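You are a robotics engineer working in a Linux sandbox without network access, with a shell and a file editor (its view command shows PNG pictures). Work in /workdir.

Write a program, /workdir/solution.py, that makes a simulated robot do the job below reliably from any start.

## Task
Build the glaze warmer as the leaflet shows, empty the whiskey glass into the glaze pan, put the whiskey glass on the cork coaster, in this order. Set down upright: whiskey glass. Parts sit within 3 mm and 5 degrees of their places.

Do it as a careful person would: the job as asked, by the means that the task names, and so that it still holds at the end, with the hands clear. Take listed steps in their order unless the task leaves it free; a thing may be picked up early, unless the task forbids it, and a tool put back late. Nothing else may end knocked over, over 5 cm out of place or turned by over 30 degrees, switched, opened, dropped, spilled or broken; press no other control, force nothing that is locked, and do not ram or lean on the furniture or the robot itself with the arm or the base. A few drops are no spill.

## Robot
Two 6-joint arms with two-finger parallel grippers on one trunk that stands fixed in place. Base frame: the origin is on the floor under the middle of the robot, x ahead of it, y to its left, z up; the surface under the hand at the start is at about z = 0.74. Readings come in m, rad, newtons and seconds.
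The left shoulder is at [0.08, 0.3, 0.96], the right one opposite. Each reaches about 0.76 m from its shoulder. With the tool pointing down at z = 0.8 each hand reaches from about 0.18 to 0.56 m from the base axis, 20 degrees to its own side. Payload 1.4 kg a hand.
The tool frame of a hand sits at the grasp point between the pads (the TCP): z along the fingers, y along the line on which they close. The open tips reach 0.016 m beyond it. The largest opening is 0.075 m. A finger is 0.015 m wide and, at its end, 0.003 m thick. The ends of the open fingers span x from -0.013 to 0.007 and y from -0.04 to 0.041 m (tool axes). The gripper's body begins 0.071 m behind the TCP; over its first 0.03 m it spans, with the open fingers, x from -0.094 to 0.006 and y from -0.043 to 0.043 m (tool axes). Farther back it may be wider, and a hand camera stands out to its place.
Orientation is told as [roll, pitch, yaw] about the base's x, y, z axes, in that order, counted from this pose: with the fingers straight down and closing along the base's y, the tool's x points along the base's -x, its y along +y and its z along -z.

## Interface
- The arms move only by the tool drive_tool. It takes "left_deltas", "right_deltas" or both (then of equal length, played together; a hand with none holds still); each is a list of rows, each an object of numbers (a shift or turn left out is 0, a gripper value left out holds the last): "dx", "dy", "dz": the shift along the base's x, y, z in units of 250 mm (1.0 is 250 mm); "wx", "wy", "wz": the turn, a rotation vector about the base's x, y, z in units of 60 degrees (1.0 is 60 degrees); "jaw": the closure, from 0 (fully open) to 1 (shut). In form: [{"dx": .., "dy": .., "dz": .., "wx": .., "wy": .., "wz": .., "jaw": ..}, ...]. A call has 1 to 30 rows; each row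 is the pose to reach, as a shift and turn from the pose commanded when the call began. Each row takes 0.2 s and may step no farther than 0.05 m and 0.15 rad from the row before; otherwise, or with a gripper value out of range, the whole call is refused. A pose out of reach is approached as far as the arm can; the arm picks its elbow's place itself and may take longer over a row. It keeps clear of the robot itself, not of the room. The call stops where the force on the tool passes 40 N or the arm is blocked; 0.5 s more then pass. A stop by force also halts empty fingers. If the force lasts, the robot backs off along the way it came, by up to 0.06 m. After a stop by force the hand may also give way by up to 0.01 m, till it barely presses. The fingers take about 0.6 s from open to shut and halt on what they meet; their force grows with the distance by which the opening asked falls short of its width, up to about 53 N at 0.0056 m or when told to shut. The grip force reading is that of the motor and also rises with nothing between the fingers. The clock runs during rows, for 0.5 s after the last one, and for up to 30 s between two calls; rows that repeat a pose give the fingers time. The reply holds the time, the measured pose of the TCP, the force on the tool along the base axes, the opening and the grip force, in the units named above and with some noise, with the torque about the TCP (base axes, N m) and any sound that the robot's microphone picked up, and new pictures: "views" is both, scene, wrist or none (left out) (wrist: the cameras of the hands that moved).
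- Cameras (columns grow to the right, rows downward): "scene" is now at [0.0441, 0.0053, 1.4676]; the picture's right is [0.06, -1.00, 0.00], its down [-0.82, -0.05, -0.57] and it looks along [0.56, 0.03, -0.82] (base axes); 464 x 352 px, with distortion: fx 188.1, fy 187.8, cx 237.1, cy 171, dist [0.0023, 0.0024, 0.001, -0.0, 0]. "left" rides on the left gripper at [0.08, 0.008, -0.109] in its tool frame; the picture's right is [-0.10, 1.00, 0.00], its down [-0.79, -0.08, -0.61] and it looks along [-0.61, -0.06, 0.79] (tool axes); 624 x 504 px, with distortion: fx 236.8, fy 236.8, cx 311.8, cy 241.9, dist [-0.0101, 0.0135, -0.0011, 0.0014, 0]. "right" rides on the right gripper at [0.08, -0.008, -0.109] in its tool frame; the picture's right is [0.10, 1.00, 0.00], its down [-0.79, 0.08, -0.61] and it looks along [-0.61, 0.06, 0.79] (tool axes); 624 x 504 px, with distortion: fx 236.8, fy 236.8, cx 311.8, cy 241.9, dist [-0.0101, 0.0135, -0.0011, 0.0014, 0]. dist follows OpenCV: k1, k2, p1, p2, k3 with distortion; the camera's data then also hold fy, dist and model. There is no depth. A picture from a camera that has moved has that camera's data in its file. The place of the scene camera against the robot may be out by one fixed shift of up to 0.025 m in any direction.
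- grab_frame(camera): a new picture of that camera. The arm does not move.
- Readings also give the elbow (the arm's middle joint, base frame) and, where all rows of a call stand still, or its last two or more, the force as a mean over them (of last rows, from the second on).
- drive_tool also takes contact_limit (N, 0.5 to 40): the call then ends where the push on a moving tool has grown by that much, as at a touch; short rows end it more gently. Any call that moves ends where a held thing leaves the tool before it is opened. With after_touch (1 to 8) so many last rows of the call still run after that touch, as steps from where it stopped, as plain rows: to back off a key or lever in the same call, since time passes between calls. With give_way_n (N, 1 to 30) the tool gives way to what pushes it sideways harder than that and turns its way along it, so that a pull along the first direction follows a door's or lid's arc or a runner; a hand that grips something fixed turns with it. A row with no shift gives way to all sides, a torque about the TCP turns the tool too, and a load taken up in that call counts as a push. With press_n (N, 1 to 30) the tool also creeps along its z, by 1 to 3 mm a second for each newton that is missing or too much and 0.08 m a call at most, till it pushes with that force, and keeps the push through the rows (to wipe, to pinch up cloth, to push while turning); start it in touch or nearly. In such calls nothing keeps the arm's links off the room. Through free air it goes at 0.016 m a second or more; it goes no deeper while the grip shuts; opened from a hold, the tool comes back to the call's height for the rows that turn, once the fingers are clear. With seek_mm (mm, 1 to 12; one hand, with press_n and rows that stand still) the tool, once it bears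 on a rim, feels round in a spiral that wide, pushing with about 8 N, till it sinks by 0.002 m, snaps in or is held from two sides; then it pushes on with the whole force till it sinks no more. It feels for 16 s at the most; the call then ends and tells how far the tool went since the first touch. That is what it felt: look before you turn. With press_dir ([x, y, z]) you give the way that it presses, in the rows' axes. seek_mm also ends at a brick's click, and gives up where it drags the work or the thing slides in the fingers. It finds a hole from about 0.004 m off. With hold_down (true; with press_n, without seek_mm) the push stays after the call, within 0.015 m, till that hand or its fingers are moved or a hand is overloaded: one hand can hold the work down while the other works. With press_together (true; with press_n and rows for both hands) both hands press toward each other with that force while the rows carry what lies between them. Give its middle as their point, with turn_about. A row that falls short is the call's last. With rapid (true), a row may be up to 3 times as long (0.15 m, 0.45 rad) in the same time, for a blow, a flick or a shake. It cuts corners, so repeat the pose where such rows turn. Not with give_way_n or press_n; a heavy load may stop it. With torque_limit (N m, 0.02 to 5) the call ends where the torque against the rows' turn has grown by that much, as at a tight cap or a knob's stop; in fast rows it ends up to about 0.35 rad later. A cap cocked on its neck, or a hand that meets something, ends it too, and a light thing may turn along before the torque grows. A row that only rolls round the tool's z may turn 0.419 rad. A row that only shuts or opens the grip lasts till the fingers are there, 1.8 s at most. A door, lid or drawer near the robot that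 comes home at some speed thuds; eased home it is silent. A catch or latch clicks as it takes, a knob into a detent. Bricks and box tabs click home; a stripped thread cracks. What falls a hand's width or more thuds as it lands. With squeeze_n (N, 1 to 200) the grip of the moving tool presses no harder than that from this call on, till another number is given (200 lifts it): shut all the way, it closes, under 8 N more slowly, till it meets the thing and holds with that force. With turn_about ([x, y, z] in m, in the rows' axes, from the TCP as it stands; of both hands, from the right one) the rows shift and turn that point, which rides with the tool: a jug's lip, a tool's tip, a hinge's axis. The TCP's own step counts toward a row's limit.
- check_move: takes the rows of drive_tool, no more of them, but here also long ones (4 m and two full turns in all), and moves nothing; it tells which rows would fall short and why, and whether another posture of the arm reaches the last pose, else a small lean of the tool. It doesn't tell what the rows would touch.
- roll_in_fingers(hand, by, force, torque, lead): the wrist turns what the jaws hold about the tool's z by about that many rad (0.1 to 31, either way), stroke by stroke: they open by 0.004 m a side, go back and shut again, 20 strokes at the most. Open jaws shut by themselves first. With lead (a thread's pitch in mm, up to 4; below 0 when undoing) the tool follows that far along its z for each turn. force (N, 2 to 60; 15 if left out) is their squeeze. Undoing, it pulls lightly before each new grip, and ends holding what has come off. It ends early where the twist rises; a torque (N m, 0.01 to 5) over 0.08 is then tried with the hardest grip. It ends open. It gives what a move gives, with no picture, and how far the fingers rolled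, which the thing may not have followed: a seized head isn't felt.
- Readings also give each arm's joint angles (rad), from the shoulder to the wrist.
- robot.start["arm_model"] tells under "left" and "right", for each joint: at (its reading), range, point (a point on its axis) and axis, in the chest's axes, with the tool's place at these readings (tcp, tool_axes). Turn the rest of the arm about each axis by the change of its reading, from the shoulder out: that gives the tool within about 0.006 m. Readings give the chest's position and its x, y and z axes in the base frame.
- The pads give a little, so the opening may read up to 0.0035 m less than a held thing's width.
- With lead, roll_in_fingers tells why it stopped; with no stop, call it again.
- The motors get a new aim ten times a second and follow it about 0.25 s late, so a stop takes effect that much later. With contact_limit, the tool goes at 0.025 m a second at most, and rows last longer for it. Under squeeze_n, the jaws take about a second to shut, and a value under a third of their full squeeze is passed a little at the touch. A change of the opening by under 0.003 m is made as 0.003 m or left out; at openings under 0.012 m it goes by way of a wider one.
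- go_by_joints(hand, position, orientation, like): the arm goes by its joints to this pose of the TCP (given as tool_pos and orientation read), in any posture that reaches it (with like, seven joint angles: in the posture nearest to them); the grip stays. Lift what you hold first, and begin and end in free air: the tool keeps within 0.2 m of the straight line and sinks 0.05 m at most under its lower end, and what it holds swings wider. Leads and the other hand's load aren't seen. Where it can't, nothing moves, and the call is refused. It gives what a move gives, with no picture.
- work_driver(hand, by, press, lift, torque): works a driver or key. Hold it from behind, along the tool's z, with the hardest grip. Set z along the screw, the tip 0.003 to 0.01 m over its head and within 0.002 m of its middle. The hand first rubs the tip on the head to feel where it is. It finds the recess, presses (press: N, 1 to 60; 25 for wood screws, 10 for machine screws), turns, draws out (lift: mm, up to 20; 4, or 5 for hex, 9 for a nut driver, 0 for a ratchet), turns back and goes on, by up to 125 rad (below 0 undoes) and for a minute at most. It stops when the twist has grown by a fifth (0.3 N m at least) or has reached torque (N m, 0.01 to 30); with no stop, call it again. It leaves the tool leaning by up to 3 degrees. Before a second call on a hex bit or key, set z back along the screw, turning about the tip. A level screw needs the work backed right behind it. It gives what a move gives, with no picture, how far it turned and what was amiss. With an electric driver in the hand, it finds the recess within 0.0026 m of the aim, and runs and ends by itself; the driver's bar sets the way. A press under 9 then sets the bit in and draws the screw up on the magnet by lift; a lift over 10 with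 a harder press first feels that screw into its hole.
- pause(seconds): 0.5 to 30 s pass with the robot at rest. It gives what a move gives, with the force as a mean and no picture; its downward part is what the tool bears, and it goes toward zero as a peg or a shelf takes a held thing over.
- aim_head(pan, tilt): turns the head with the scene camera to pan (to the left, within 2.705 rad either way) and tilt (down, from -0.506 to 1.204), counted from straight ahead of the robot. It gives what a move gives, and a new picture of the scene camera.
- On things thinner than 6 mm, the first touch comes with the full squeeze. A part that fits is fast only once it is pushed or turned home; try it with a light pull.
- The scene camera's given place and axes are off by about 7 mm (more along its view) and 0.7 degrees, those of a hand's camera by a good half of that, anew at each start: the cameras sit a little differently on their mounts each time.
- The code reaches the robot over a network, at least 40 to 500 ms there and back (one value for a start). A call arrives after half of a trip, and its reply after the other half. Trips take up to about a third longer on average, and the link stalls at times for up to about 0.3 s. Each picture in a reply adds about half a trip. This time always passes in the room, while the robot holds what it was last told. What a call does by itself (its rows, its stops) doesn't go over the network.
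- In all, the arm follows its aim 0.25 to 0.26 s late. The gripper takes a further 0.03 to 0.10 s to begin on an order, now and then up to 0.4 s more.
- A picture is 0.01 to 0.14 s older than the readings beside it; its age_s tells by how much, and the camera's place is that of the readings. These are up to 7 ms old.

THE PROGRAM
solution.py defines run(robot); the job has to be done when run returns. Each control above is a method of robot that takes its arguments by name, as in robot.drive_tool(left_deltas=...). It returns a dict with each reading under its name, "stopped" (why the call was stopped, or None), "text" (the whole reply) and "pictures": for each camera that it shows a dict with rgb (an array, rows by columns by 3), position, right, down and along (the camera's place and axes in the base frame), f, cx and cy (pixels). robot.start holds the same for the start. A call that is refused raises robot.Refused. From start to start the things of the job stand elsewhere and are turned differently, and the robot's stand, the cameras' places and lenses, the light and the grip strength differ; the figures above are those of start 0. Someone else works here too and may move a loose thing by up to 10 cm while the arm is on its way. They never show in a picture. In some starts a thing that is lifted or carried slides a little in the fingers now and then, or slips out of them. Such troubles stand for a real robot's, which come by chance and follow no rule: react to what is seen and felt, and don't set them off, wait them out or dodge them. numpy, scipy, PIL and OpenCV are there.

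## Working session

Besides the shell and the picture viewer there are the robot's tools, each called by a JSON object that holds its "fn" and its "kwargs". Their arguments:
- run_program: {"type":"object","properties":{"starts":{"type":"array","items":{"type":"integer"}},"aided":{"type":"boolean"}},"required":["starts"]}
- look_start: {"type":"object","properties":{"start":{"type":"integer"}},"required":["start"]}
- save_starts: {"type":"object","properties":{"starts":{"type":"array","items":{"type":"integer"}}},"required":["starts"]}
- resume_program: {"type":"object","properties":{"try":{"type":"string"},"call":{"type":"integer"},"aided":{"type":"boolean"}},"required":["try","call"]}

Start 0 reads:
time_s: 0.0
left_tool_pos: [0.3938, 0.3004, 0.8904]
left_orientation: [-0.005, 0.019, 0.0]
left_contact_force: [-0.4, -0.1, 0.9]
left_wrist_torque: [-0.01, -0.01, 0.01]
left_opening: 0.0751
left_grasp_force: 0.1
left_joint angles: [-0.003, 0.468, 0.0, 1.609, 1.086, 1.566, -0.003]
left_elbow: [0.1991, 0.301, 1.196]
right_tool_pos: [0.3966, -0.302, 0.8824]
right_orientation: [-0.004, 0.009, -0.002]
right_contact_force: [-0.6, 0.4, 0.1]
right_wrist_torque: [0.0, 0.01, 0.01]
right_opening: 0.0751
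right_grasp_force: 0.1
right_joint angles: [-0.003, 0.476, 0.0, 1.627, 1.047, 1.574, -0.003]
right_elbow: [0.2009, -0.3009, 1.1949]
chest position: [-0.0, 0.0, 0.9602]
chest axes: [[1.0, 0.0, 0.0], [0.0, 1.0, 0.0], [0.0, 0.0, 1.0]]
head pan, tilt: [0.058, 0.969]
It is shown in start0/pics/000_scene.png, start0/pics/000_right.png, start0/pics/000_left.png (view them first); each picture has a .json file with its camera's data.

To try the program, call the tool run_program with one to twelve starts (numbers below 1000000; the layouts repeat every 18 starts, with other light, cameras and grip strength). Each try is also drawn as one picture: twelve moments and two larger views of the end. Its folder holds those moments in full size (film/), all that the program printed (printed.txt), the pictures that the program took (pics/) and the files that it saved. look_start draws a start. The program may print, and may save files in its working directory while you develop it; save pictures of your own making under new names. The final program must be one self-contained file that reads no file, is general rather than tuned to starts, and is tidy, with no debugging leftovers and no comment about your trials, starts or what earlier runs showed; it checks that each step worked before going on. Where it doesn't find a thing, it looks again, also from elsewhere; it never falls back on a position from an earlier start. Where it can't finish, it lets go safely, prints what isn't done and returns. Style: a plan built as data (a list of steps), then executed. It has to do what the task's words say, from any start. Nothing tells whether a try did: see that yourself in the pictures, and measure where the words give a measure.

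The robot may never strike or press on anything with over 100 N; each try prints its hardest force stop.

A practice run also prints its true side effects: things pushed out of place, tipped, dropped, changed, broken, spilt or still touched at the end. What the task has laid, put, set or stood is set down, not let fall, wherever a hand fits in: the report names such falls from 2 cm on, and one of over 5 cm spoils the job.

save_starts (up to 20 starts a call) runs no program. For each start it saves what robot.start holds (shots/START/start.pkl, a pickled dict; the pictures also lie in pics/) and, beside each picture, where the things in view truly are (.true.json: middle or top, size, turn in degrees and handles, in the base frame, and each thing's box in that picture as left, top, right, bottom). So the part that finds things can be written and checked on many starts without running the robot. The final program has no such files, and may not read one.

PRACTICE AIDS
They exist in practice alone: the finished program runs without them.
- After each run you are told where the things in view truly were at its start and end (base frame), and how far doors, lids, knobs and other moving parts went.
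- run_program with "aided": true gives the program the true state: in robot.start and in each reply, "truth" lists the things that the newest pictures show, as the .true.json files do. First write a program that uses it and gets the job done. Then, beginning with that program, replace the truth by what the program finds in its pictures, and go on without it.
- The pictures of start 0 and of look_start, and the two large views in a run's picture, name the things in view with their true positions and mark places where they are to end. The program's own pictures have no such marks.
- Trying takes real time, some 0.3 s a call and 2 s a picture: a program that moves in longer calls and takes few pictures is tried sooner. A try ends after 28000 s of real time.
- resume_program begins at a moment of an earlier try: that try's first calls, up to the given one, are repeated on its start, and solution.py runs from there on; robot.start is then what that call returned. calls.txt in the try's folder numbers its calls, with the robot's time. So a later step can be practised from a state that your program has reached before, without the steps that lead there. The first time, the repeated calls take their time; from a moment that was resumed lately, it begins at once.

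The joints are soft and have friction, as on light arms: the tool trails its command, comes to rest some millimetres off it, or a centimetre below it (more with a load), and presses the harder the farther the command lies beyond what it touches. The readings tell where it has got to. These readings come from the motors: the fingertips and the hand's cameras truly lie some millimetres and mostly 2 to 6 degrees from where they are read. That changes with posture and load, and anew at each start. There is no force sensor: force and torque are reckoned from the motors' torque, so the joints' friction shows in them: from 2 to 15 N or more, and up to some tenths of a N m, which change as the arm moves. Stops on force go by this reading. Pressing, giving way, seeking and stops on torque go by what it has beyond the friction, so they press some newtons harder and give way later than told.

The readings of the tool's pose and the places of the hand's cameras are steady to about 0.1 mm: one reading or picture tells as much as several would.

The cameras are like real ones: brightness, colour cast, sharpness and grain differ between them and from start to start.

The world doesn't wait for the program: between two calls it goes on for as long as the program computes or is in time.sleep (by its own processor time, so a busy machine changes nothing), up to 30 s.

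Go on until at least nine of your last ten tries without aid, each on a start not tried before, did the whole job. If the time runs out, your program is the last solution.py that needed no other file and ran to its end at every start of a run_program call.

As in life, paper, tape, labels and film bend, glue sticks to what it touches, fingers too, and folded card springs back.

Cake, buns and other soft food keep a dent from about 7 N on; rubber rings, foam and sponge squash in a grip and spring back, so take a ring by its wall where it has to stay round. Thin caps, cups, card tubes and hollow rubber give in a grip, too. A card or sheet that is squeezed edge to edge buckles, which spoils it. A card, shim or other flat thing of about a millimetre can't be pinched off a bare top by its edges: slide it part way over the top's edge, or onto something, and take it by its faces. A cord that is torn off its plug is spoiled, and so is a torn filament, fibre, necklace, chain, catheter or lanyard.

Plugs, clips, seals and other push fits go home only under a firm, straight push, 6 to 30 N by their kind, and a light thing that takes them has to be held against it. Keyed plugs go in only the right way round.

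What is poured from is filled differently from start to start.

```bash
cd /workdir; ls -laR . | head -50; cat start0/pics/*.json; nproc; free -g; python3 -c "import cv2, numpy, scipy; print(cv2.__version__, numpy.__version__, scipy.__version__)"; pip list 2>/dev/null
```

```text
.:
total 16
drwxr-xr-x  4 agent agent 4096 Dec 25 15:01 .
drwxr-xr-x 22 root  root  4096 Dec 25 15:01 ..
drwxr-xr-x  2 agent agent 4096 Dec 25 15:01 pics
drwxr-xr-x  3 agent agent 4096 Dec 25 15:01 start0

./pics:
total 8
drwxr-xr-x 2 agent agent 4096 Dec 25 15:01 .
drwxr-xr-x 4 agent agent 4096 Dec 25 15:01 ..

./start0:
total 12
drwxr-xr-x 3 agent agent 4096 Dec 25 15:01 .
drwxr-xr-x 4 agent agent 4096 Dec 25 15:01 ..
drwxr-xr-x 2 agent agent 4096 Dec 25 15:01 pics

./start0/pics:
total 1072
drwxr-xr-x 2 agent agent   4096 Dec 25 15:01 .
drwxr-xr-x 3 agent agent   4096 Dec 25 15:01 ..
-rw-r--r-- 1 agent agent    275 Jan  1  1970 000_left.json
-rw-r--r-- 1 agent agent 410683 Jan  1  1970 000_left.png
-rw-r--r-- 1 agent agent    278 Jan  1  1970 000_right.json
-rw-r--r-- 1 agent agent 398776 Jan  1  1970 000_right.png
-rw-r--r-- 1 agent agent    271 Jan  1  1970 000_scene.json
-rw-r--r-- 1 agent agent 259891 Jan  1  1970 000_scene.png
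{"position": [0.3162, 0.3094, 1.0017], "right": [0.096, 0.9953, -0.0083], "down": [0.7981, -0.072, 0.5982], "along": [0.5948, -0.064, -0.8013], "f": 236.8, "cx": 311.8, "cy": 241.9, "fy": 236.8, "dist": [-0.0101, 0.0135, -0.0011, 0.0014, 0], "model": "radial", "age_s": 0.05}{"position": [0.3169, -0.3094, 0.9918], "right": [-0.0969, 0.9952, -0.0037], "down": [0.7914, 0.0793, 0.6061], "along": [0.6035, 0.0558, -0.7953], "f": 236.8, "cx": 311.8, "cy": 241.9, "fy": 236.8, "dist": [-0.0101, 0.0135, -0.0011, 0.0014, 0], "model": "radial", "age_s": 0.03}{"position": [0.0441, 0.0053, 1.4676], "right": [0.058, -0.9983, 0.0], "down": [-0.8231, -0.0478, -0.5658], "along": [0.5649, 0.0328, -0.8245], "f": 188.1, "cx": 237.1, "cy": 171.0, "fy": 187.8, "dist": [0.0023, 0.0024, 0.001, -0.0, 0], "model": "radial", "age_s": 0.049}2
               total        used        free      shared  buff/cache   available
Mem:               3           0           3           0           0           3
Swap:              0           0           0
4.12.0 2.3.5 1.16.1
```

View /workdir/start0/pics/000_scene.png

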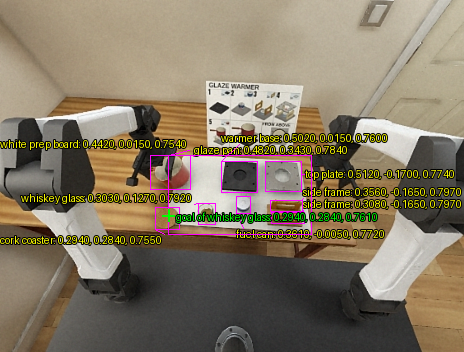

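View /workdir/start0/pics/000_right.png

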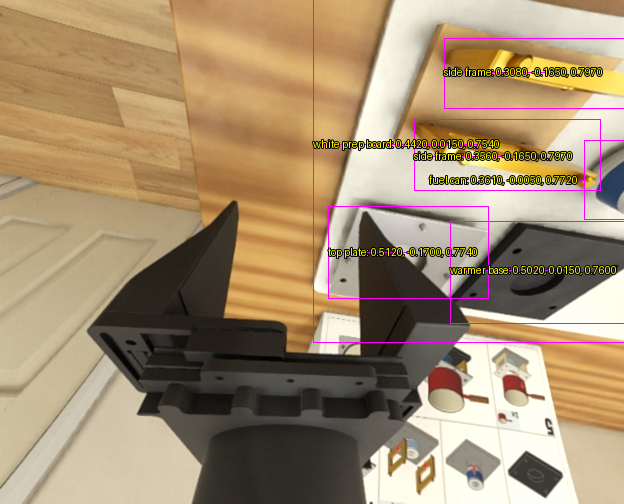

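View /workdir/start0/pics/000_left.png

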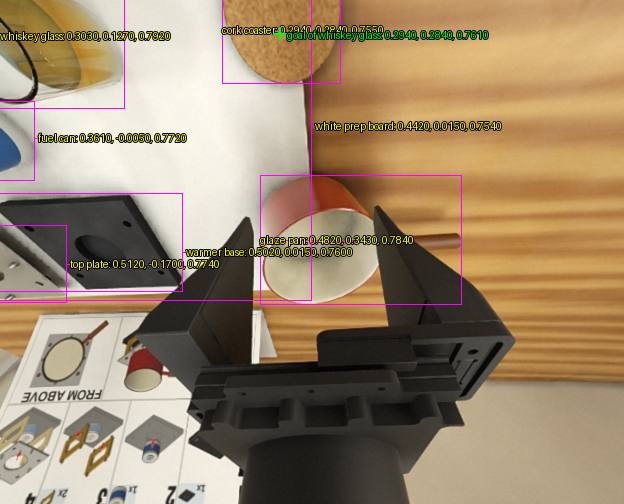

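{"fn": "save_starts", "kwargs": {"starts": [0,1,2,3,4,5,6,7,8,9,10,11,12,13,14,15,16,17]}}

```text
shots/0: start.pkl, pics/000_scene.true.json, pics/000_right.true.json, pics/000_left.true.json
shots/1: start.pkl, pics/000_scene.true.json, pics/000_right.true.json, pics/000_left.true.json
shots/2: start.pkl, pics/000_scene.true.json, pics/000_right.true.json, pics/000_left.true.json
shots/3: start.pkl, pics/000_scene.true.json, pics/000_right.true.json, pics/000_left.true.json
shots/4: start.pkl, pics/000_scene.true.json, pics/000_right.true.json, pics/000_left.true.json
shots/5: start.pkl, pics/000_scene.true.json, pics/000_right.true.json, pics/000_left.true.json
shots/6: start.pkl, pics/000_scene.true.json, pics/000_right.true.json, pics/000_left.true.json
shots/7: start.pkl, pics/000_scene.true.json, pics/000_right.true.json, pics/000_left.true.json
shots/8: start.pkl, pics/000_scene.true.json, pics/000_right.true.json, pics/000_left.true.json
shots/9: start.pkl, pics/000_scene.true.json, pics/000_right.true.json, pics/000_left.true.json
shots/10: start.pkl, pics/000_scene.true.json, pics/000_right.true.json, pics/000_left.true.json
shots/11: start.pkl, pics/000_scene.true.json, pics/000_right.true.json, pics/000_left.true.json
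shots/12: start.pkl, pics/000_scene.true.json, pics/000_right.true.json, pics/000_left.true.json
shots/13: start.pkl, pics/000_scene.true.json, pics/000_right.true.json, pics/000_left.true.json
shots/14: start.pkl, pics/000_scene.true.json, pics/000_right.true.json, pics/000_left.true.json
shots/15: start.pkl, pics/000_scene.true.json, pics/000_right.true.json, pics/000_left.true.json
shots/16: start.pkl, pics/000_scene.true.json, pics/000_right.true.json, pics/000_left.true.json
shots/17: start.pkl, pics/000_scene.true.json, pics/000_right.true.json, pics/000_left.true.json
```

{"fn": "look_start", "kwargs": {"start": 1}}

```text
time_s: 0.0
left_tool_pos: [0.3977, 0.3017, 0.8828]
left_orientation: [0.004, 0.002, -0.002]
left_contact_force: [0.4, 1.0, 0.6]
left_wrist_torque: [0.01, 0.0, -0.04]
left_opening: 0.0749
left_grasp_force: 0.0
left_joint angles: [-0.003, 0.475, 0.0, 1.625, 1.044, 1.574, -0.003]
left_elbow: [0.201, 0.3001, 1.1951]
right_tool_pos: [0.3986, -0.2992, 0.882]
right_orientation: [-0.005, -0.001, 0.009]
right_contact_force: [-0.6, 0.3, -0.7]
right_wrist_torque: [0.02, 0.0, -0.03]
right_opening: 0.0749
right_grasp_force: 0.0
right_joint angles: [0.005, 0.475, 0.0, 1.627, 1.038, 1.576, -0.003]
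right_elbow: [0.201, -0.299, 1.1951]
chest position: [0.0, -0.0, 0.96]
chest axes: [[1.0, 0.0, 0.0], [0.0, 1.0, 0.0], [0.0, 0.0, 1.0]]
head pan, tilt: [-0.044, 0.887]
pictures: runs/002_start1/pics/000_scene.png, runs/002_start1/pics/000_right.png, runs/002_start1/pics/000_left.png
```

```bash
cd /workdir; ls shots/0 shots/0/pics; cat shots/0/pics/000_scene.true.json; echo; python3 -c "
import pickle
d=pickle.load(open('shots/0/start.pkl','rb'))
for k,v in d.items():
    if k=='pictures':
        for c,p in v.items(): print(c,{a:(b if a!='rgb' else b.shape) for a,b in p.items()})
    else: print(k,repr(v))
"
```

```text
shots/0:
pics
start.pkl

shots/0/pics:
000_left.json
000_left.png
000_left.true.json
000_right.json
000_right.png
000_right.true.json
000_scene.json
000_scene.png
000_scene.true.json
{"time_s": 0.0, "things": [{"name": "fuel can", "centre": [0.361, -0.005, 0.772], "size": [0.056, 0.056, 0.04], "yaw": -108.0, "tilt": 0, "foot_top_z": [0.752, 0.792], "box": [236, 196, 250, 213]}, {"name": "side frame", "centre": [0.308, -0.165, 0.797], "size": [0.008, 0.108, 0.08], "yaw": 0.0, "tilt": 0, "foot_top_z": [0.757, 0.837], "box": [271, 212, 304, 223]}, {"name": "side frame", "centre": [0.356, -0.165, 0.797], "size": [0.008, 0.108, 0.08], "yaw": 0.0, "tilt": 0, "foot_top_z": [0.757, 0.837], "box": [270, 200, 302, 211]}, {"name": "top plate", "centre": [0.512, -0.17, 0.774], "size": [0.146, 0.146, 0.013], "yaw": -90.0, "tilt": 0, "foot_top_z": [0.768, 0.781], "box": [265, 161, 301, 191]}, {"name": "glaze pan", "centre": [0.482, 0.343, 0.784], "size": [0.214, 0.123, 0.085], "yaw": 85.0, "tilt": 14, "foot_top_z": [0.715, 0.852], "handles": [[0.488, 0.419, 0.795]], "box": [150, 155, 190, 189]}, {"name": "whiskey glass", "centre": [0.303, 0.127, 0.792], "size": [0.054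, 0.053, 0.08], "yaw": -143.0, "tilt": 0, "foot_top_z": [0.752, 0.832], "box": [198, 203, 215, 224]}, {"name": "cork coaster", "centre": [0.294, 0.284, 0.755], "size": [0.084, 0.084, 0.006], "yaw": 160.0, "tilt": 0, "foot_top_z": [0.752, 0.758], "box": [155, 207, 179, 229]}, {"name": "warmer base", "centre": [0.502, 0.015, 0.76], "size": [0.146, 0.146, 0.017], "yaw": -90.0, "tilt": 0, "foot_top_z": [0.752, 0.769], "box": [221, 161, 257, 192]}, {"name": "white prep board", "centre": [0.442, 0.015, 0.754], "size": [0.56, 0.34, 0.028], "yaw": -90.0, "tilt": 0, "foot_top_z": [0.74, 0.768], "box": [168, 155, 311, 234]}]}
stopped None
text 'time_s: 0.0\nleft_tool_pos: [0.3938, 0.3004, 0.8904]\nleft_orientation: [-0.005, 0.019, 0.0]\nleft_contact_force: [-0.4, -0.1, 0.9]\nleft_wrist_torque: [-0.01, -0.01, 0.01]\nleft_opening: 0.0751\nleft_grasp_force: 0.1\nleft_joint angles: [-0.003, 0.468, 0.0, 1.609, 1.086, 1.566, -0.003]\nleft_elbow: [0.1991, 0.301, 1.196]\nright_tool_pos: [0.3966, -0.302, 0.8824]\nright_orientation: [-0.004, 0.009, -0.002]\nright_contact_force: [-0.6, 0.4, 0.1]\nright_wrist_torque: [0.0, 0.01, 0.01]\nright_opening: 0.0751\nright_grasp_force: 0.1\nright_joint angles: [-0.003, 0.476, 0.0, 1.627, 1.047, 1.574, -0.003]\nright_elbow: [0.2009, -0.3009, 1.1949]\nchest position: [-0.0, 0.0, 0.9602]\nchest axes: [[1.0, 0.0, 0.0], [0.0, 1.0, 0.0], [0.0, 0.0, 1.0]]\nhead pan, tilt: [0.058, 0.969]'
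time_s 0.0
left_tool_pos [0.3938, 0.3004, 0.8904]
left_orientation [-0.005, 0.019, 0.0]
left_contact_force [-0.4, -0.1, 0.9]
left_wrist_torque [-0.01, -0.01, 0.01]
left_opening 0.0751
left_grasp_force 0.1
left_joint angles [-0.003, 0.468, 0.0, 1.609, 1.086, 1.566, -0.003]
left_elbow [0.1991, 0.301, 1.196]
right_tool_pos [0.3966, -0.302, 0.8824]
right_orientation [-0.004, 0.009, -0.002]
right_contact_force [-0.6, 0.4, 0.1]
right_wrist_torque [0.0, 0.01, 0.01]
right_opening 0.0751
right_grasp_force 0.1
right_joint angles [-0.003, 0.476, 0.0, 1.627, 1.047, 1.574, -0.003]
right_elbow [0.2009, -0.3009, 1.1949]
chest position [-0.0, 0.0, 0.9602]
chest axes [[1.0, 0.0, 0.0], [0.0, 1.0, 0.0], [0.0, 0.0, 1.0]]
head pan, tilt [0.058, 0.969]
scene {'position': array([0.0441, 0.0053, 1.4676]), 'right': array([ 0.058 , -0.9983,  0.    ]), 'down': array([-0.8231, -0.0478, -0.5658]), 'along': array([ 0.5649,  0.0328, -0.8245]), 'f': 188.1, 'cx': 237.1, 'cy': 171.0, 'fy': 187.8, 'dist': array([ 0.0023,  0.0024,  0.001 , -0.    ,  0.    ]), 'model': 'radial', 'age_s': 0.049, 'rgb': (352, 464, 3)}
right {'position': array([ 0.3169, -0.3094,  0.9918]), 'right': array([-0.0969,  0.9952, -0.0037]), 'down': array([0.7914, 0.0793, 0.6061]), 'along': array([ 0.6035,  0.0558, -0.7953]), 'f': 236.8, 'cx': 311.8, 'cy': 241.9, 'fy': 236.8, 'dist': array([-0.0101,  0.0135, -0.0011,  0.0014,  0.    ]), 'model': 'radial', 'age_s': 0.03, 'rgb': (504, 624, 3)}
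left {'position': array([0.3162, 0.3094, 1.0017]), 'right': array([ 0.096 ,  0.9953, -0.0083]), 'down': array([ 0.7981, -0.072 ,  0.5982]), 'along': array([ 0.5948, -0.064 , -0.8013]), 'f': 236.8, 'cx': 311.8, 'cy': 241.9, 'fy': 236.8, 'dist': array([-0.0101,  0.0135, -0.0011,  0.0014,  0.    ]), 'model': 'radial', 'age_s': 0.05, 'rgb': (504, 624, 3)}
arm_model {'left': {'at': [-0.00419, 0.46705, 0.0, 1.6085, 1.08525, 1.56486, -0.00332], 'range': [[-2.58309, 3.01942], [-1.53589, 2.05949], [0.0, 0.0], [0.03491, 3.05433], [-1.53589, 1.53589], [0.03491, 3.10669], [-2.05949, 2.05949]], 'point': [[0.06, 0.3, -0.0409], [0.08, 0.3001, 0.0], [0.08, 0.3001, 0.0], [0.1989, 0.3005, 0.2357], [0.4423, 0.3015, 0.1698], [0.4804, 0.3017, 0.095], [0.4402, 0.3014, 0.0605]], 'axis': [[0.0, 0.0, -1.0], [-0.0041, 1.0, 0.0], [0.0, 0.0, 0.0], [-0.0041, 1.0, 0.0], [-0.0041, 1.0, 0.0], [0.9998, 0.0041, -0.0193], [0.0192, 0.0059, 0.9998]], 'slides': [False, False, False, False, False, False, False], 'tcp': [0.3937, 0.3005, -0.0696], 'tool_axes': [[-0.9998, -0.0009, 0.0192], [-0.001, 1.0, -0.0059], [-0.0192, -0.0059, -0.9998]]}, 'right': {'at': [-0.00384, 0.4756, 0.0, 1.6263, 1.04755, 1.57429, -0.00279], 'range': [[-2.58309, 3.01942], [-1.53589, 2.05949], [0.0, 0.0], [0.03491, 3.05433], [-1.53589, 1.53589], [0.03491, 3.10669], [-2.05949, 2.05949]], 'point': [[0.06, -0.3, -0.0409], [0.08, -0.3001, 0.0], [0.08, -0.3001, 0.0], [0.2009, -0.3005, 0.2347], [0.4425, -0.3015, 0.1624], [0.4814, -0.3016, 0.0881], [0.4417, -0.3016, 0.0531]], 'axis': [[0.0, 0.0, 1.0], [0.0039, 1.0, 0.0], [0.0, 0.0, 0.0], [0.0039, 1.0, 0.0], [0.0039, 1.0, 0.0], [-1.0, 0.0039, 0.0078], [-0.0079, -0.0034, -1.0]], 'slides': [False, False, False, False, False, False, False], 'tcp': [0.3966, -0.302, -0.0776], 'tool_axes': [[-1.0, 0.0011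, 0.0079], [0.0011, 1.0, -0.0034], [-0.0079, -0.0034, -1.0]]}}
```

```bash
cd /workdir; mkdir -p v; python3 -c "
import pickle,cv2,numpy as np
ims=[]
for s in range(18):
    d=pickle.load(open(f'shots/{s}/start.pkl','rb'))
    im=d['pictures']['scene']['rgb'][:,:,::-1].copy()
    cv2.putText(im,str(s),(5,20),0,0.7,(0,0,255),2)
    ims.append(im)
print([i.shape for i in ims])
for k in range(2):
    cv2.imwrite(f'v/sc{k}.png',np.vstack([np.hstack(ims[k*9+r*3:k*9+r*3+3]) for r in range(3)]))
"
```

```text
[(352, 464, 3), (352, 464, 3), (352, 464, 3), (352, 464, 3), (352, 464, 3), (352, 464, 3), (352, 464, 3), (352, 464, 3), (352, 464, 3), (352, 464, 3), (352, 464, 3), (352, 464, 3), (352, 464, 3), (352, 464, 3), (352, 464, 3), (352, 464, 3), (352, 464, 3), (352, 464, 3)]
```

View /workdir/v/sc0.png

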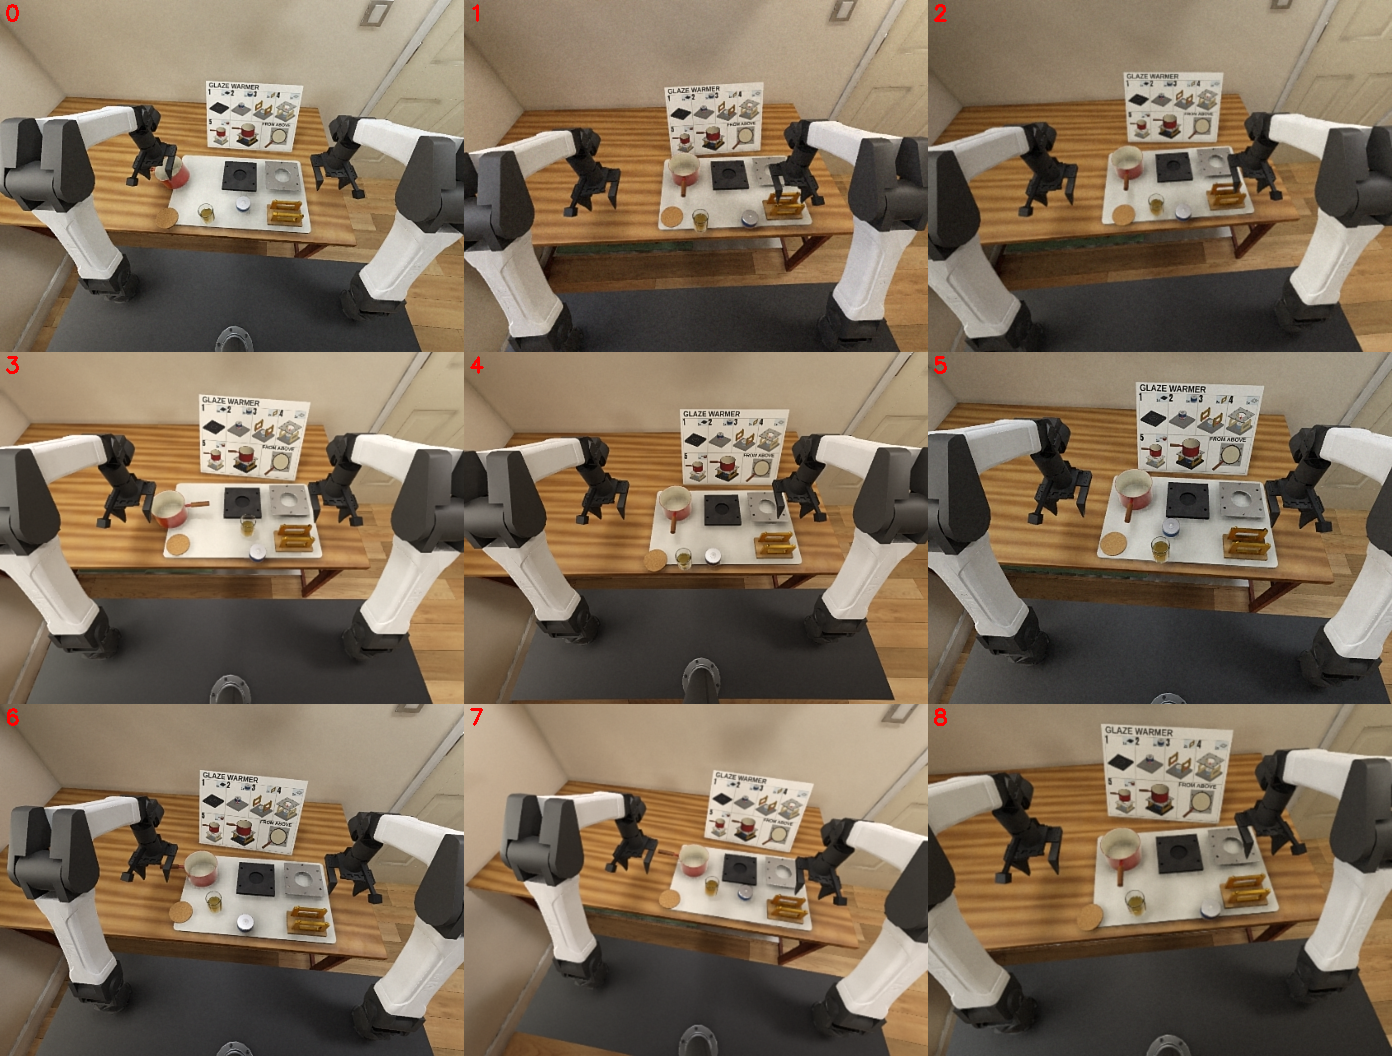

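View /workdir/v/sc1.png

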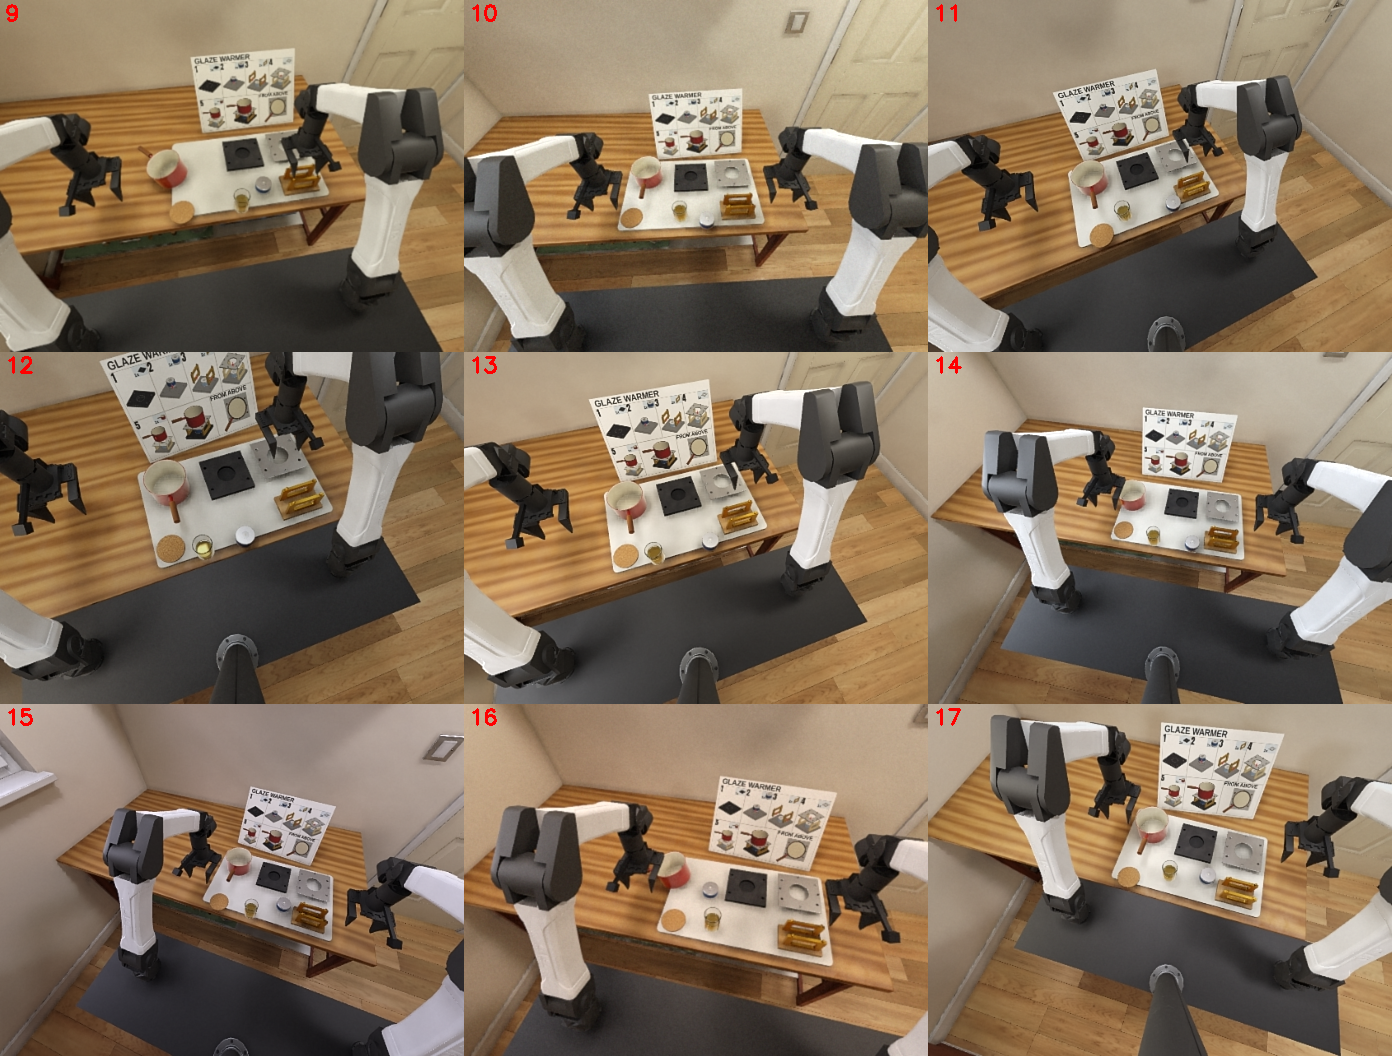

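```bash
cd /workdir; python3 -c "
import json
for s in range(18):
    t=json.load(open(f'shots/{s}/pics/000_scene.true.json'))['things']
    print('--',s)
    for o in t: print('  ',o['name'][:14].ljust(14),o['centre'],o['size'],o['yaw'],o['tilt'],o['foot_top_z'],o.get('handles',''))
"
```

```text
-- 0
   fuel can       [0.361, -0.005, 0.772] [0.056, 0.056, 0.04] -108.0 0 [0.752, 0.792] 
   side frame     [0.308, -0.165, 0.797] [0.008, 0.108, 0.08] 0.0 0 [0.757, 0.837] 
   side frame     [0.356, -0.165, 0.797] [0.008, 0.108, 0.08] 0.0 0 [0.757, 0.837] 
   top plate      [0.512, -0.17, 0.774] [0.146, 0.146, 0.013] -90.0 0 [0.768, 0.781] 
   glaze pan      [0.482, 0.343, 0.784] [0.214, 0.123, 0.085] 85.0 14 [0.715, 0.852] [[0.488, 0.419, 0.795]]
   whiskey glass  [0.303, 0.127, 0.792] [0.054, 0.053, 0.08] -143.0 0 [0.752, 0.832] 
   cork coaster   [0.294, 0.284, 0.755] [0.084, 0.084, 0.006] 160.0 0 [0.752, 0.758] 
   warmer base    [0.502, 0.015, 0.76] [0.146, 0.146, 0.017] -90.0 0 [0.752, 0.769] 
   white prep boa [0.442, 0.015, 0.754] [0.56, 0.34, 0.028] -90.0 0 [0.74, 0.768] 
-- 1
   fuel can       [0.39, -0.183, 0.772] [0.056, 0.056, 0.04] -121.0 0 [0.752, 0.792] 
   side frame     [0.408, -0.315, 0.797] [0.008, 0.108, 0.08] 0.0 0 [0.757, 0.837] 
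   side frame     [0.456, -0.315, 0.797] [0.008, 0.108, 0.08] 0.0 0 [0.757, 0.837] 
   top plate      [0.612, -0.32, 0.774] [0.146, 0.146, 0.013] -90.0 0 [0.768, 0.781] 
   glaze pan      [0.568, 0.05, 0.794] [0.214, 0.123, 0.085] -180.0 0 [0.752, 0.837] [[0.497, 0.05, 0.824]]
   whiskey glass  [0.379, -0.008, 0.792] [0.054, 0.053, 0.08] -100.0 0 [0.752, 0.832] 
   cork coaster   [0.42, 0.097, 0.755] [0.084, 0.084, 0.006] -90.0 0 [0.752, 0.758] 
   white prep boa [0.542, -0.135, 0.754] [0.56, 0.34, 0.028] -90.0 0 [0.74, 0.768] 
   warmer base    [0.602, -0.135, 0.76] [0.146, 0.146, 0.017] -90.0 0 [0.752, 0.769] 
-- 2
   fuel can       [0.382, -0.097, 0.772] [0.056, 0.056, 0.04] -17.0 0 [0.752, 0.792] 
   side frame     [0.408, -0.265, 0.797] [0.008, 0.108, 0.08] 0.0 0 [0.757, 0.837] 
   side frame     [0.456, -0.265, 0.797] [0.008, 0.108, 0.08] 0.0 0 [0.757, 0.837] 
   top plate      [0.612, -0.27, 0.774] [0.146, 0.146, 0.013] -90.0 0 [0.768, 0.781] 
   glaze pan      [0.568, 0.1, 0.794] [0.214, 0.123, 0.085] -180.0 0 [0.752, 0.837] [[0.497, 0.1, 0.824]]
   whiskey glass  [0.407, -0.004, 0.792] [0.054, 0.053, 0.08] -85.0 0 [0.752, 0.832] 
   cork coaster   [0.4, 0.117, 0.755] [0.084, 0.084, 0.006] -4.0 0 [0.752, 0.758] 
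   white prep boa [0.542, -0.085, 0.754] [0.56, 0.34, 0.028] -90.0 0 [0.74, 0.768] 
   warmer base    [0.602, -0.085, 0.76] [0.146, 0.146, 0.017] -90.0 0 [0.752, 0.769] 
-- 3
   fuel can       [0.329, -0.084, 0.772] [0.056, 0.056, 0.04] 12.0 0 [0.752, 0.792] 
   side frame     [0.358, -0.215, 0.797] [0.008, 0.108, 0.08] 0.0 0 [0.757, 0.837] 
   side frame     [0.406, -0.215, 0.797] [0.008, 0.108, 0.08] 0.0 0 [0.757, 0.837] 
   top plate      [0.562, -0.22, 0.774] [0.146, 0.146, 0.013] -90.0 0 [0.768, 0.781] 
   glaze pan      [0.496, 0.193, 0.794] [0.214, 0.123, 0.085] -89.0 0 [0.752, 0.837] [[0.498, 0.122, 0.824]]
   whiskey glass  [0.423, -0.052, 0.792] [0.054, 0.053, 0.08] -24.0 0 [0.752, 0.832] 
   cork coaster   [0.37, 0.197, 0.755] [0.084, 0.084, 0.006] -90.0 0 [0.752, 0.758] 
   white prep boa [0.492, -0.035, 0.754] [0.56, 0.34, 0.028] -90.0 0 [0.74, 0.768] 
   warmer base    [0.552, -0.035, 0.76] [0.146, 0.146, 0.017] -90.0 0 [0.752, 0.769] 
-- 4
   fuel can       [0.291, -0.041, 0.772] [0.056, 0.056, 0.04] 88.0 0 [0.752, 0.792] 
   side frame     [0.308, -0.265, 0.797] [0.008, 0.108, 0.08] 0.0 0 [0.757, 0.837] 
   side frame     [0.356, -0.265, 0.797] [0.008, 0.108, 0.08] 0.0 0 [0.757, 0.837] 
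   top plate      [0.512, -0.27, 0.774] [0.146, 0.146, 0.013] -90.0 0 [0.768, 0.781] 
   glaze pan      [0.468, 0.1, 0.794] [0.214, 0.123, 0.085] -180.0 0 [0.752, 0.837] [[0.397, 0.1, 0.824]]
   whiskey glass  [0.275, 0.059, 0.792] [0.054, 0.053, 0.08] -56.0 0 [0.752, 0.832] 
   cork coaster   [0.287, 0.166, 0.755] [0.084, 0.084, 0.006] -3.0 0 [0.752, 0.758] 
   white prep boa [0.442, -0.085, 0.754] [0.56, 0.34, 0.028] -90.0 0 [0.74, 0.768] 
   warmer base    [0.502, -0.085, 0.76] [0.146, 0.146, 0.017] -90.0 0 [0.752, 0.769] 
   glaze warmer l [0.748, -0.128, 0.873] [0.42, 0.193, 0.265] -91.0 0 [0.74, 1.005] 
-- 5
   fuel can       [0.427, 0.018, 0.772] [0.056, 0.056, 0.04] 92.0 0 [0.752, 0.792] 
   side frame     [0.358, -0.215, 0.797] [0.008, 0.108, 0.08] 0.0 0 [0.757, 0.837] 
   side frame     [0.406, -0.215, 0.797] [0.008, 0.108, 0.08] 0.0 0 [0.757, 0.837] 
   top plate      [0.562, -0.22, 0.774] [0.146, 0.146, 0.013] -90.0 0 [0.768, 0.781] 
   glaze pan      [0.518, 0.15, 0.794] [0.214, 0.123, 0.085] -180.0 0 [0.752, 0.837] [[0.447, 0.15, 0.824]]
   whiskey glass  [0.338, 0.044, 0.792] [0.054, 0.053, 0.08] 82.0 0 [0.752, 0.832] 
   cork coaster   [0.37, 0.197, 0.755] [0.084, 0.084, 0.006] -90.0 0 [0.752, 0.758] 
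   white prep boa [0.492, -0.035, 0.754] [0.56, 0.34, 0.028] -90.0 0 [0.74, 0.768] 
   warmer base    [0.552, -0.035, 0.76] [0.146, 0.146, 0.017] -90.0 0 [0.752, 0.769] 
-- 6
   fuel can       [0.308, -0.004, 0.772] [0.056, 0.056, 0.04] 0.0 0 [0.752, 0.792] 
   side frame     [0.308, -0.215, 0.797] [0.008, 0.108, 0.08] 0.0 0 [0.757, 0.837] 
   side frame     [0.356, -0.215, 0.797] [0.008, 0.108, 0.08] 0.0 0 [0.757, 0.837] 
   top plate      [0.512, -0.22, 0.774] [0.146, 0.146, 0.013] -90.0 0 [0.768, 0.781] 
   glaze pan      [0.5, 0.223, 0.794] [0.214, 0.123, 0.085] 100.0 0 [0.752, 0.837] [[0.487, 0.292, 0.824]]
   whiskey glass  [0.366, 0.109, 0.792] [0.054, 0.053, 0.08] -37.0 0 [0.752, 0.832] 
   cork coaster   [0.339, 0.23, 0.755] [0.084, 0.084, 0.006] 143.0 0 [0.752, 0.758] 
   white prep boa [0.442, -0.035, 0.754] [0.56, 0.34, 0.028] -90.0 0 [0.74, 0.768] 
   warmer base    [0.502, -0.035, 0.76] [0.146, 0.146, 0.017] -90.0 0 [0.752, 0.769] 
-- 7
   fuel can       [0.427, -0.11, 0.772] [0.056, 0.056, 0.04] -16.0 0 [0.752, 0.792] 
   side frame     [0.358, -0.265, 0.797] [0.008, 0.108, 0.08] 0.0 0 [0.757, 0.837] 
   side frame     [0.406, -0.265, 0.797] [0.008, 0.108, 0.08] 0.0 0 [0.757, 0.837] 
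   top plate      [0.562, -0.27, 0.774] [0.146, 0.146, 0.013] -90.0 0 [0.768, 0.781] 
   glaze pan      [0.539, 0.161, 0.794] [0.214, 0.123, 0.085] 91.0 0 [0.752, 0.837] [[0.538, 0.232, 0.824]]
   whiskey glass  [0.422, 0.025, 0.792] [0.054, 0.053, 0.08] -105.0 0 [0.752, 0.832] 
   cork coaster   [0.363, 0.183, 0.755] [0.084, 0.084, 0.006] 68.0 0 [0.752, 0.758] 
   white prep boa [0.492, -0.085, 0.754] [0.56, 0.34, 0.028] -90.0 0 [0.74, 0.768] 
   warmer base    [0.552, -0.085, 0.76] [0.146, 0.146, 0.017] -90.0 0 [0.752, 0.769] 
-- 8
   fuel can       [0.287, -0.152, 0.772] [0.056, 0.056, 0.04] 171.0 0 [0.752, 0.792] 
   side frame     [0.308, -0.265, 0.797] [0.008, 0.108, 0.08] 0.0 0 [0.757, 0.837] 
   side frame     [0.356, -0.265, 0.797] [0.008, 0.108, 0.08] 0.0 0 [0.757, 0.837] 
   top plate      [0.512, -0.27, 0.774] [0.146, 0.146, 0.013] -90.0 0 [0.768, 0.781] 
   glaze pan      [0.468, 0.1, 0.794] [0.214, 0.123, 0.085] -180.0 0 [0.752, 0.837] [[0.397, 0.1, 0.824]]
   whiskey glass  [0.316, 0.06, 0.792] [0.054, 0.053, 0.08] -179.0 0 [0.752, 0.832] 
   cork coaster   [0.304, 0.203, 0.753] [0.084, 0.084, 0.006] 0.0 14 [0.74, 0.767] 
   white prep boa [0.442, -0.085, 0.754] [0.56, 0.34, 0.028] -90.0 0 [0.74, 0.768] 
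   warmer base    [0.502, -0.085, 0.76] [0.146, 0.146, 0.017] -90.0 0 [0.752, 0.769] 
   glaze warmer l [0.768, -0.063, 0.873] [0.42, 0.193, 0.265] -101.0 0 [0.74, 1.005] 
-- 9
   fuel can       [0.436, -0.18, 0.772] [0.056, 0.056, 0.04] 86.0 0 [0.752, 0.792] 
   side frame     [0.408, -0.315, 0.797] [0.008, 0.108, 0.08] 0.0 0 [0.757, 0.837] 
   side frame     [0.456, -0.315, 0.797] [0.008, 0.108, 0.08] 0.0 0 [0.757, 0.837] 
   top plate      [0.612, -0.32, 0.774] [0.146, 0.146, 0.013] -90.0 0 [0.768, 0.781] 
   glaze pan      [0.583, 0.18, 0.787] [0.214, 0.123, 0.085] 41.0 14 [0.718, 0.856] [[0.636, 0.233, 0.804]]
   whiskey glass  [0.376, -0.091, 0.792] [0.054, 0.053, 0.08] -118.0 0 [0.752, 0.832] 
   cork coaster   [0.389, 0.111, 0.755] [0.084, 0.084, 0.006] 103.0 0 [0.752, 0.758] 
   white prep boa [0.542, -0.135, 0.754] [0.56, 0.34, 0.028] -90.0 0 [0.74, 0.768] 
   warmer base    [0.602, -0.135, 0.76] [0.146, 0.146, 0.017] -90.0 0 [0.752, 0.769] 
-- 10
   fuel can       [0.385, -0.041, 0.772] [0.056, 0.056, 0.04] -46.0 0 [0.752, 0.792] 
   side frame     [0.408, -0.165, 0.797] [0.008, 0.108, 0.08] 0.0 0 [0.757, 0.837] 
   side frame     [0.456, -0.165, 0.797] [0.008, 0.108, 0.08] 0.0 0 [0.757, 0.837] 
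   top plate      [0.612, -0.17, 0.774] [0.146, 0.146, 0.013] -90.0 0 [0.768, 0.781] 
   glaze pan      [0.568, 0.2, 0.794] [0.214, 0.123, 0.085] -180.0 0 [0.752, 0.837] [[0.497, 0.2, 0.824]]
   whiskey glass  [0.414, 0.057, 0.792] [0.054, 0.053, 0.08] -175.0 0 [0.752, 0.832] 
   cork coaster   [0.42, 0.247, 0.755] [0.084, 0.084, 0.006] -90.0 0 [0.752, 0.758] 
   white prep boa [0.542, 0.015, 0.754] [0.56, 0.34, 0.028] -90.0 0 [0.74, 0.768] 
   warmer base    [0.602, 0.015, 0.76] [0.146, 0.146, 0.017] -90.0 0 [0.752, 0.769] 
-- 11
   fuel can       [0.298, -0.167, 0.772] [0.056, 0.056, 0.04] 94.0 0 [0.752, 0.792] 
   side frame     [0.308, -0.265, 0.797] [0.008, 0.108, 0.08] 0.0 0 [0.757, 0.837] 
   side frame     [0.356, -0.265, 0.797] [0.008, 0.108, 0.08] 0.0 0 [0.757, 0.837] 
   top plate      [0.512, -0.27, 0.774] [0.146, 0.146, 0.013] -90.0 0 [0.768, 0.781] 
   glaze pan      [0.468, 0.1, 0.794] [0.214, 0.123, 0.085] -180.0 0 [0.752, 0.837] [[0.397, 0.1, 0.824]]
   whiskey glass  [0.327, 0.015, 0.792] [0.054, 0.053, 0.08] -90.0 0 [0.752, 0.832] 
   cork coaster   [0.287, 0.112, 0.755] [0.084, 0.084, 0.006] -70.0 0 [0.752, 0.758] 
   white prep boa [0.442, -0.085, 0.754] [0.56, 0.34, 0.028] -90.0 0 [0.74, 0.768] 
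   warmer base    [0.502, -0.085, 0.76] [0.146, 0.146, 0.017] -90.0 0 [0.752, 0.769] 
   glaze warmer l [0.743, -0.085, 0.873] [0.42, 0.193, 0.265] -88.0 0 [0.74, 1.005] 
-- 12
   fuel can       [0.226, -0.118, 0.772] [0.056, 0.056, 0.04] -164.0 0 [0.752, 0.792] 
   side frame     [0.258, -0.315, 0.797] [0.008, 0.108, 0.08] 0.0 0 [0.757, 0.837] 
   side frame     [0.306, -0.315, 0.797] [0.008, 0.108, 0.08] 0.0 0 [0.757, 0.837] 
   top plate      [0.462, -0.32, 0.774] [0.146, 0.146, 0.013] -90.0 0 [0.768, 0.781] 
   glaze pan      [0.418, 0.05, 0.794] [0.214, 0.123, 0.085] -180.0 0 [0.752, 0.837] [[0.347, 0.05, 0.824]]
   whiskey glass  [0.227, 0.003, 0.792] [0.054, 0.053, 0.08] -150.0 0 [0.752, 0.832] 
   cork coaster   [0.27, 0.097, 0.755] [0.084, 0.084, 0.006] -90.0 0 [0.752, 0.758] 
   white prep boa [0.392, -0.135, 0.754] [0.56, 0.34, 0.028] -90.0 0 [0.74, 0.768] 
   warmer base    [0.452, -0.135, 0.76] [0.146, 0.146, 0.017] -90.0 0 [0.752, 0.769] 
   glaze warmer l [0.709, -0.105, 0.873] [0.42, 0.193, 0.265] -84.0 0 [0.74, 1.005] 
-- 13
   fuel can       [0.275, -0.139, 0.772] [0.056, 0.056, 0.04] -134.0 0 [0.752, 0.792] 
   side frame     [0.308, -0.265, 0.797] [0.008, 0.108, 0.08] 0.0 0 [0.757, 0.837] 
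   side frame     [0.356, -0.265, 0.797] [0.008, 0.108, 0.08] 0.0 0 [0.757, 0.837] 
   top plate      [0.512, -0.27, 0.774] [0.146, 0.146, 0.013] -90.0 0 [0.768, 0.781] 
   glaze pan      [0.468, 0.1, 0.794] [0.214, 0.123, 0.085] -180.0 0 [0.752, 0.837] [[0.397, 0.1, 0.824]]
   whiskey glass  [0.281, 0.046, 0.792] [0.054, 0.053, 0.08] -109.0 0 [0.752, 0.832] 
   cork coaster   [0.32, 0.147, 0.755] [0.084, 0.084, 0.006] -90.0 0 [0.752, 0.758] 
   white prep boa [0.442, -0.085, 0.754] [0.56, 0.34, 0.028] -90.0 0 [0.74, 0.768] 
   warmer base    [0.502, -0.085, 0.76] [0.146, 0.146, 0.017] -90.0 0 [0.752, 0.769] 
   glaze warmer l [0.738, -0.087, 0.873] [0.42, 0.193, 0.265] -91.0 0 [0.74, 1.005] 
-- 14
   fuel can       [0.349, -0.049, 0.772] [0.056, 0.056, 0.04] 129.0 0 [0.752, 0.792] 
   side frame     [0.358, -0.165, 0.797] [0.008, 0.108, 0.08] 0.0 0 [0.757, 0.837] 
   side frame     [0.406, -0.165, 0.797] [0.008, 0.108, 0.08] 0.0 0 [0.757, 0.837] 
   top plate      [0.562, -0.17, 0.774] [0.146, 0.146, 0.013] -90.0 0 [0.768, 0.781] 
   glaze pan      [0.542, 0.289, 0.794] [0.214, 0.123, 0.085] 77.0 0 [0.752, 0.837] [[0.557, 0.358, 0.824]]
   whiskey glass  [0.343, 0.107, 0.792] [0.054, 0.053, 0.08] 144.0 0 [0.752, 0.832] 
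   cork coaster   [0.37, 0.247, 0.755] [0.084, 0.084, 0.006] -90.0 0 [0.752, 0.758] 
   white prep boa [0.492, 0.015, 0.754] [0.56, 0.34, 0.028] -90.0 0 [0.74, 0.768] 
   warmer base    [0.552, 0.015, 0.76] [0.146, 0.146, 0.017] -90.0 0 [0.752, 0.769] 
-- 15
   fuel can       [0.456, -0.054, 0.772] [0.056, 0.056, 0.04] -113.0 0 [0.752, 0.792] 
   side frame     [0.408, -0.165, 0.797] [0.008, 0.108, 0.08] 0.0 0 [0.757, 0.837] 
   side frame     [0.456, -0.165, 0.797] [0.008, 0.108, 0.08] 0.0 0 [0.757, 0.837] 
   top plate      [0.612, -0.17, 0.774] [0.146, 0.146, 0.013] -90.0 0 [0.768, 0.781] 
   glaze pan      [0.568, 0.2, 0.794] [0.214, 0.123, 0.085] -180.0 0 [0.752, 0.837] [[0.497, 0.2, 0.824]]
   whiskey glass  [0.382, 0.071, 0.792] [0.054, 0.053, 0.08] -102.0 0 [0.752, 0.832] 
   cork coaster   [0.389, 0.217, 0.755] [0.084, 0.084, 0.006] 66.0 0 [0.752, 0.758] 
   white prep boa [0.542, 0.015, 0.754] [0.56, 0.34, 0.028] -90.0 0 [0.74, 0.768] 
   warmer base    [0.602, 0.015, 0.76] [0.146, 0.146, 0.017] -90.0 0 [0.752, 0.769] 
-- 16
   fuel can       [0.501, 0.094, 0.772] [0.056, 0.056, 0.04] 20.0 0 [0.752, 0.792] 
   side frame     [0.358, -0.215, 0.797] [0.008, 0.108, 0.08] 0.0 0 [0.757, 0.837] 
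   side frame     [0.406, -0.215, 0.797] [0.008, 0.108, 0.08] 0.0 0 [0.757, 0.837] 
   top plate      [0.562, -0.22, 0.774] [0.146, 0.146, 0.013] -90.0 0 [0.768, 0.781] 
   glaze pan      [0.54, 0.289, 0.784] [0.214, 0.123, 0.085] 105.0 15 [0.711, 0.856] [[0.523, 0.363, 0.794]]
   whiskey glass  [0.377, 0.065, 0.792] [0.054, 0.053, 0.08] -90.0 0 [0.752, 0.832] 
   cork coaster   [0.37, 0.197, 0.755] [0.084, 0.084, 0.006] -90.0 0 [0.752, 0.758] 
   white prep boa [0.492, -0.035, 0.754] [0.56, 0.34, 0.028] -90.0 0 [0.74, 0.768] 
   warmer base    [0.552, -0.035, 0.76] [0.146, 0.146, 0.017] -90.0 0 [0.752, 0.769] 
-- 17
   fuel can       [0.317, -0.055, 0.772] [0.056, 0.056, 0.04] -40.0 0 [0.752, 0.792] 
   side frame     [0.258, -0.165, 0.797] [0.008, 0.108, 0.08] 0.0 0 [0.757, 0.837] 
   side frame     [0.306, -0.165, 0.797] [0.008, 0.108, 0.08] 0.0 0 [0.757, 0.837] 
   top plate      [0.462, -0.17, 0.774] [0.146, 0.146, 0.013] -90.0 0 [0.768, 0.781] 
   glaze pan      [0.418, 0.2, 0.794] [0.214, 0.123, 0.085] -180.0 0 [0.752, 0.837] [[0.347, 0.2, 0.824]]
   whiskey glass  [0.289, 0.082, 0.792] [0.054, 0.053, 0.08] 76.0 0 [0.752, 0.832] 
   cork coaster   [0.241, 0.227, 0.755] [0.084, 0.084, 0.006] 27.0 0 [0.752, 0.758] 
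   warmer base    [0.452, 0.015, 0.76] [0.146, 0.146, 0.017] -90.0 0 [0.752, 0.769] 
   white prep boa [0.392, 0.015, 0.754] [0.56, 0.34, 0.028] -90.0 0 [0.74, 0.768] 
   glaze warmer l [0.713, 0.025, 0.873] [0.42, 0.193, 0.265] -82.0 0 [0.74, 1.005] 
```

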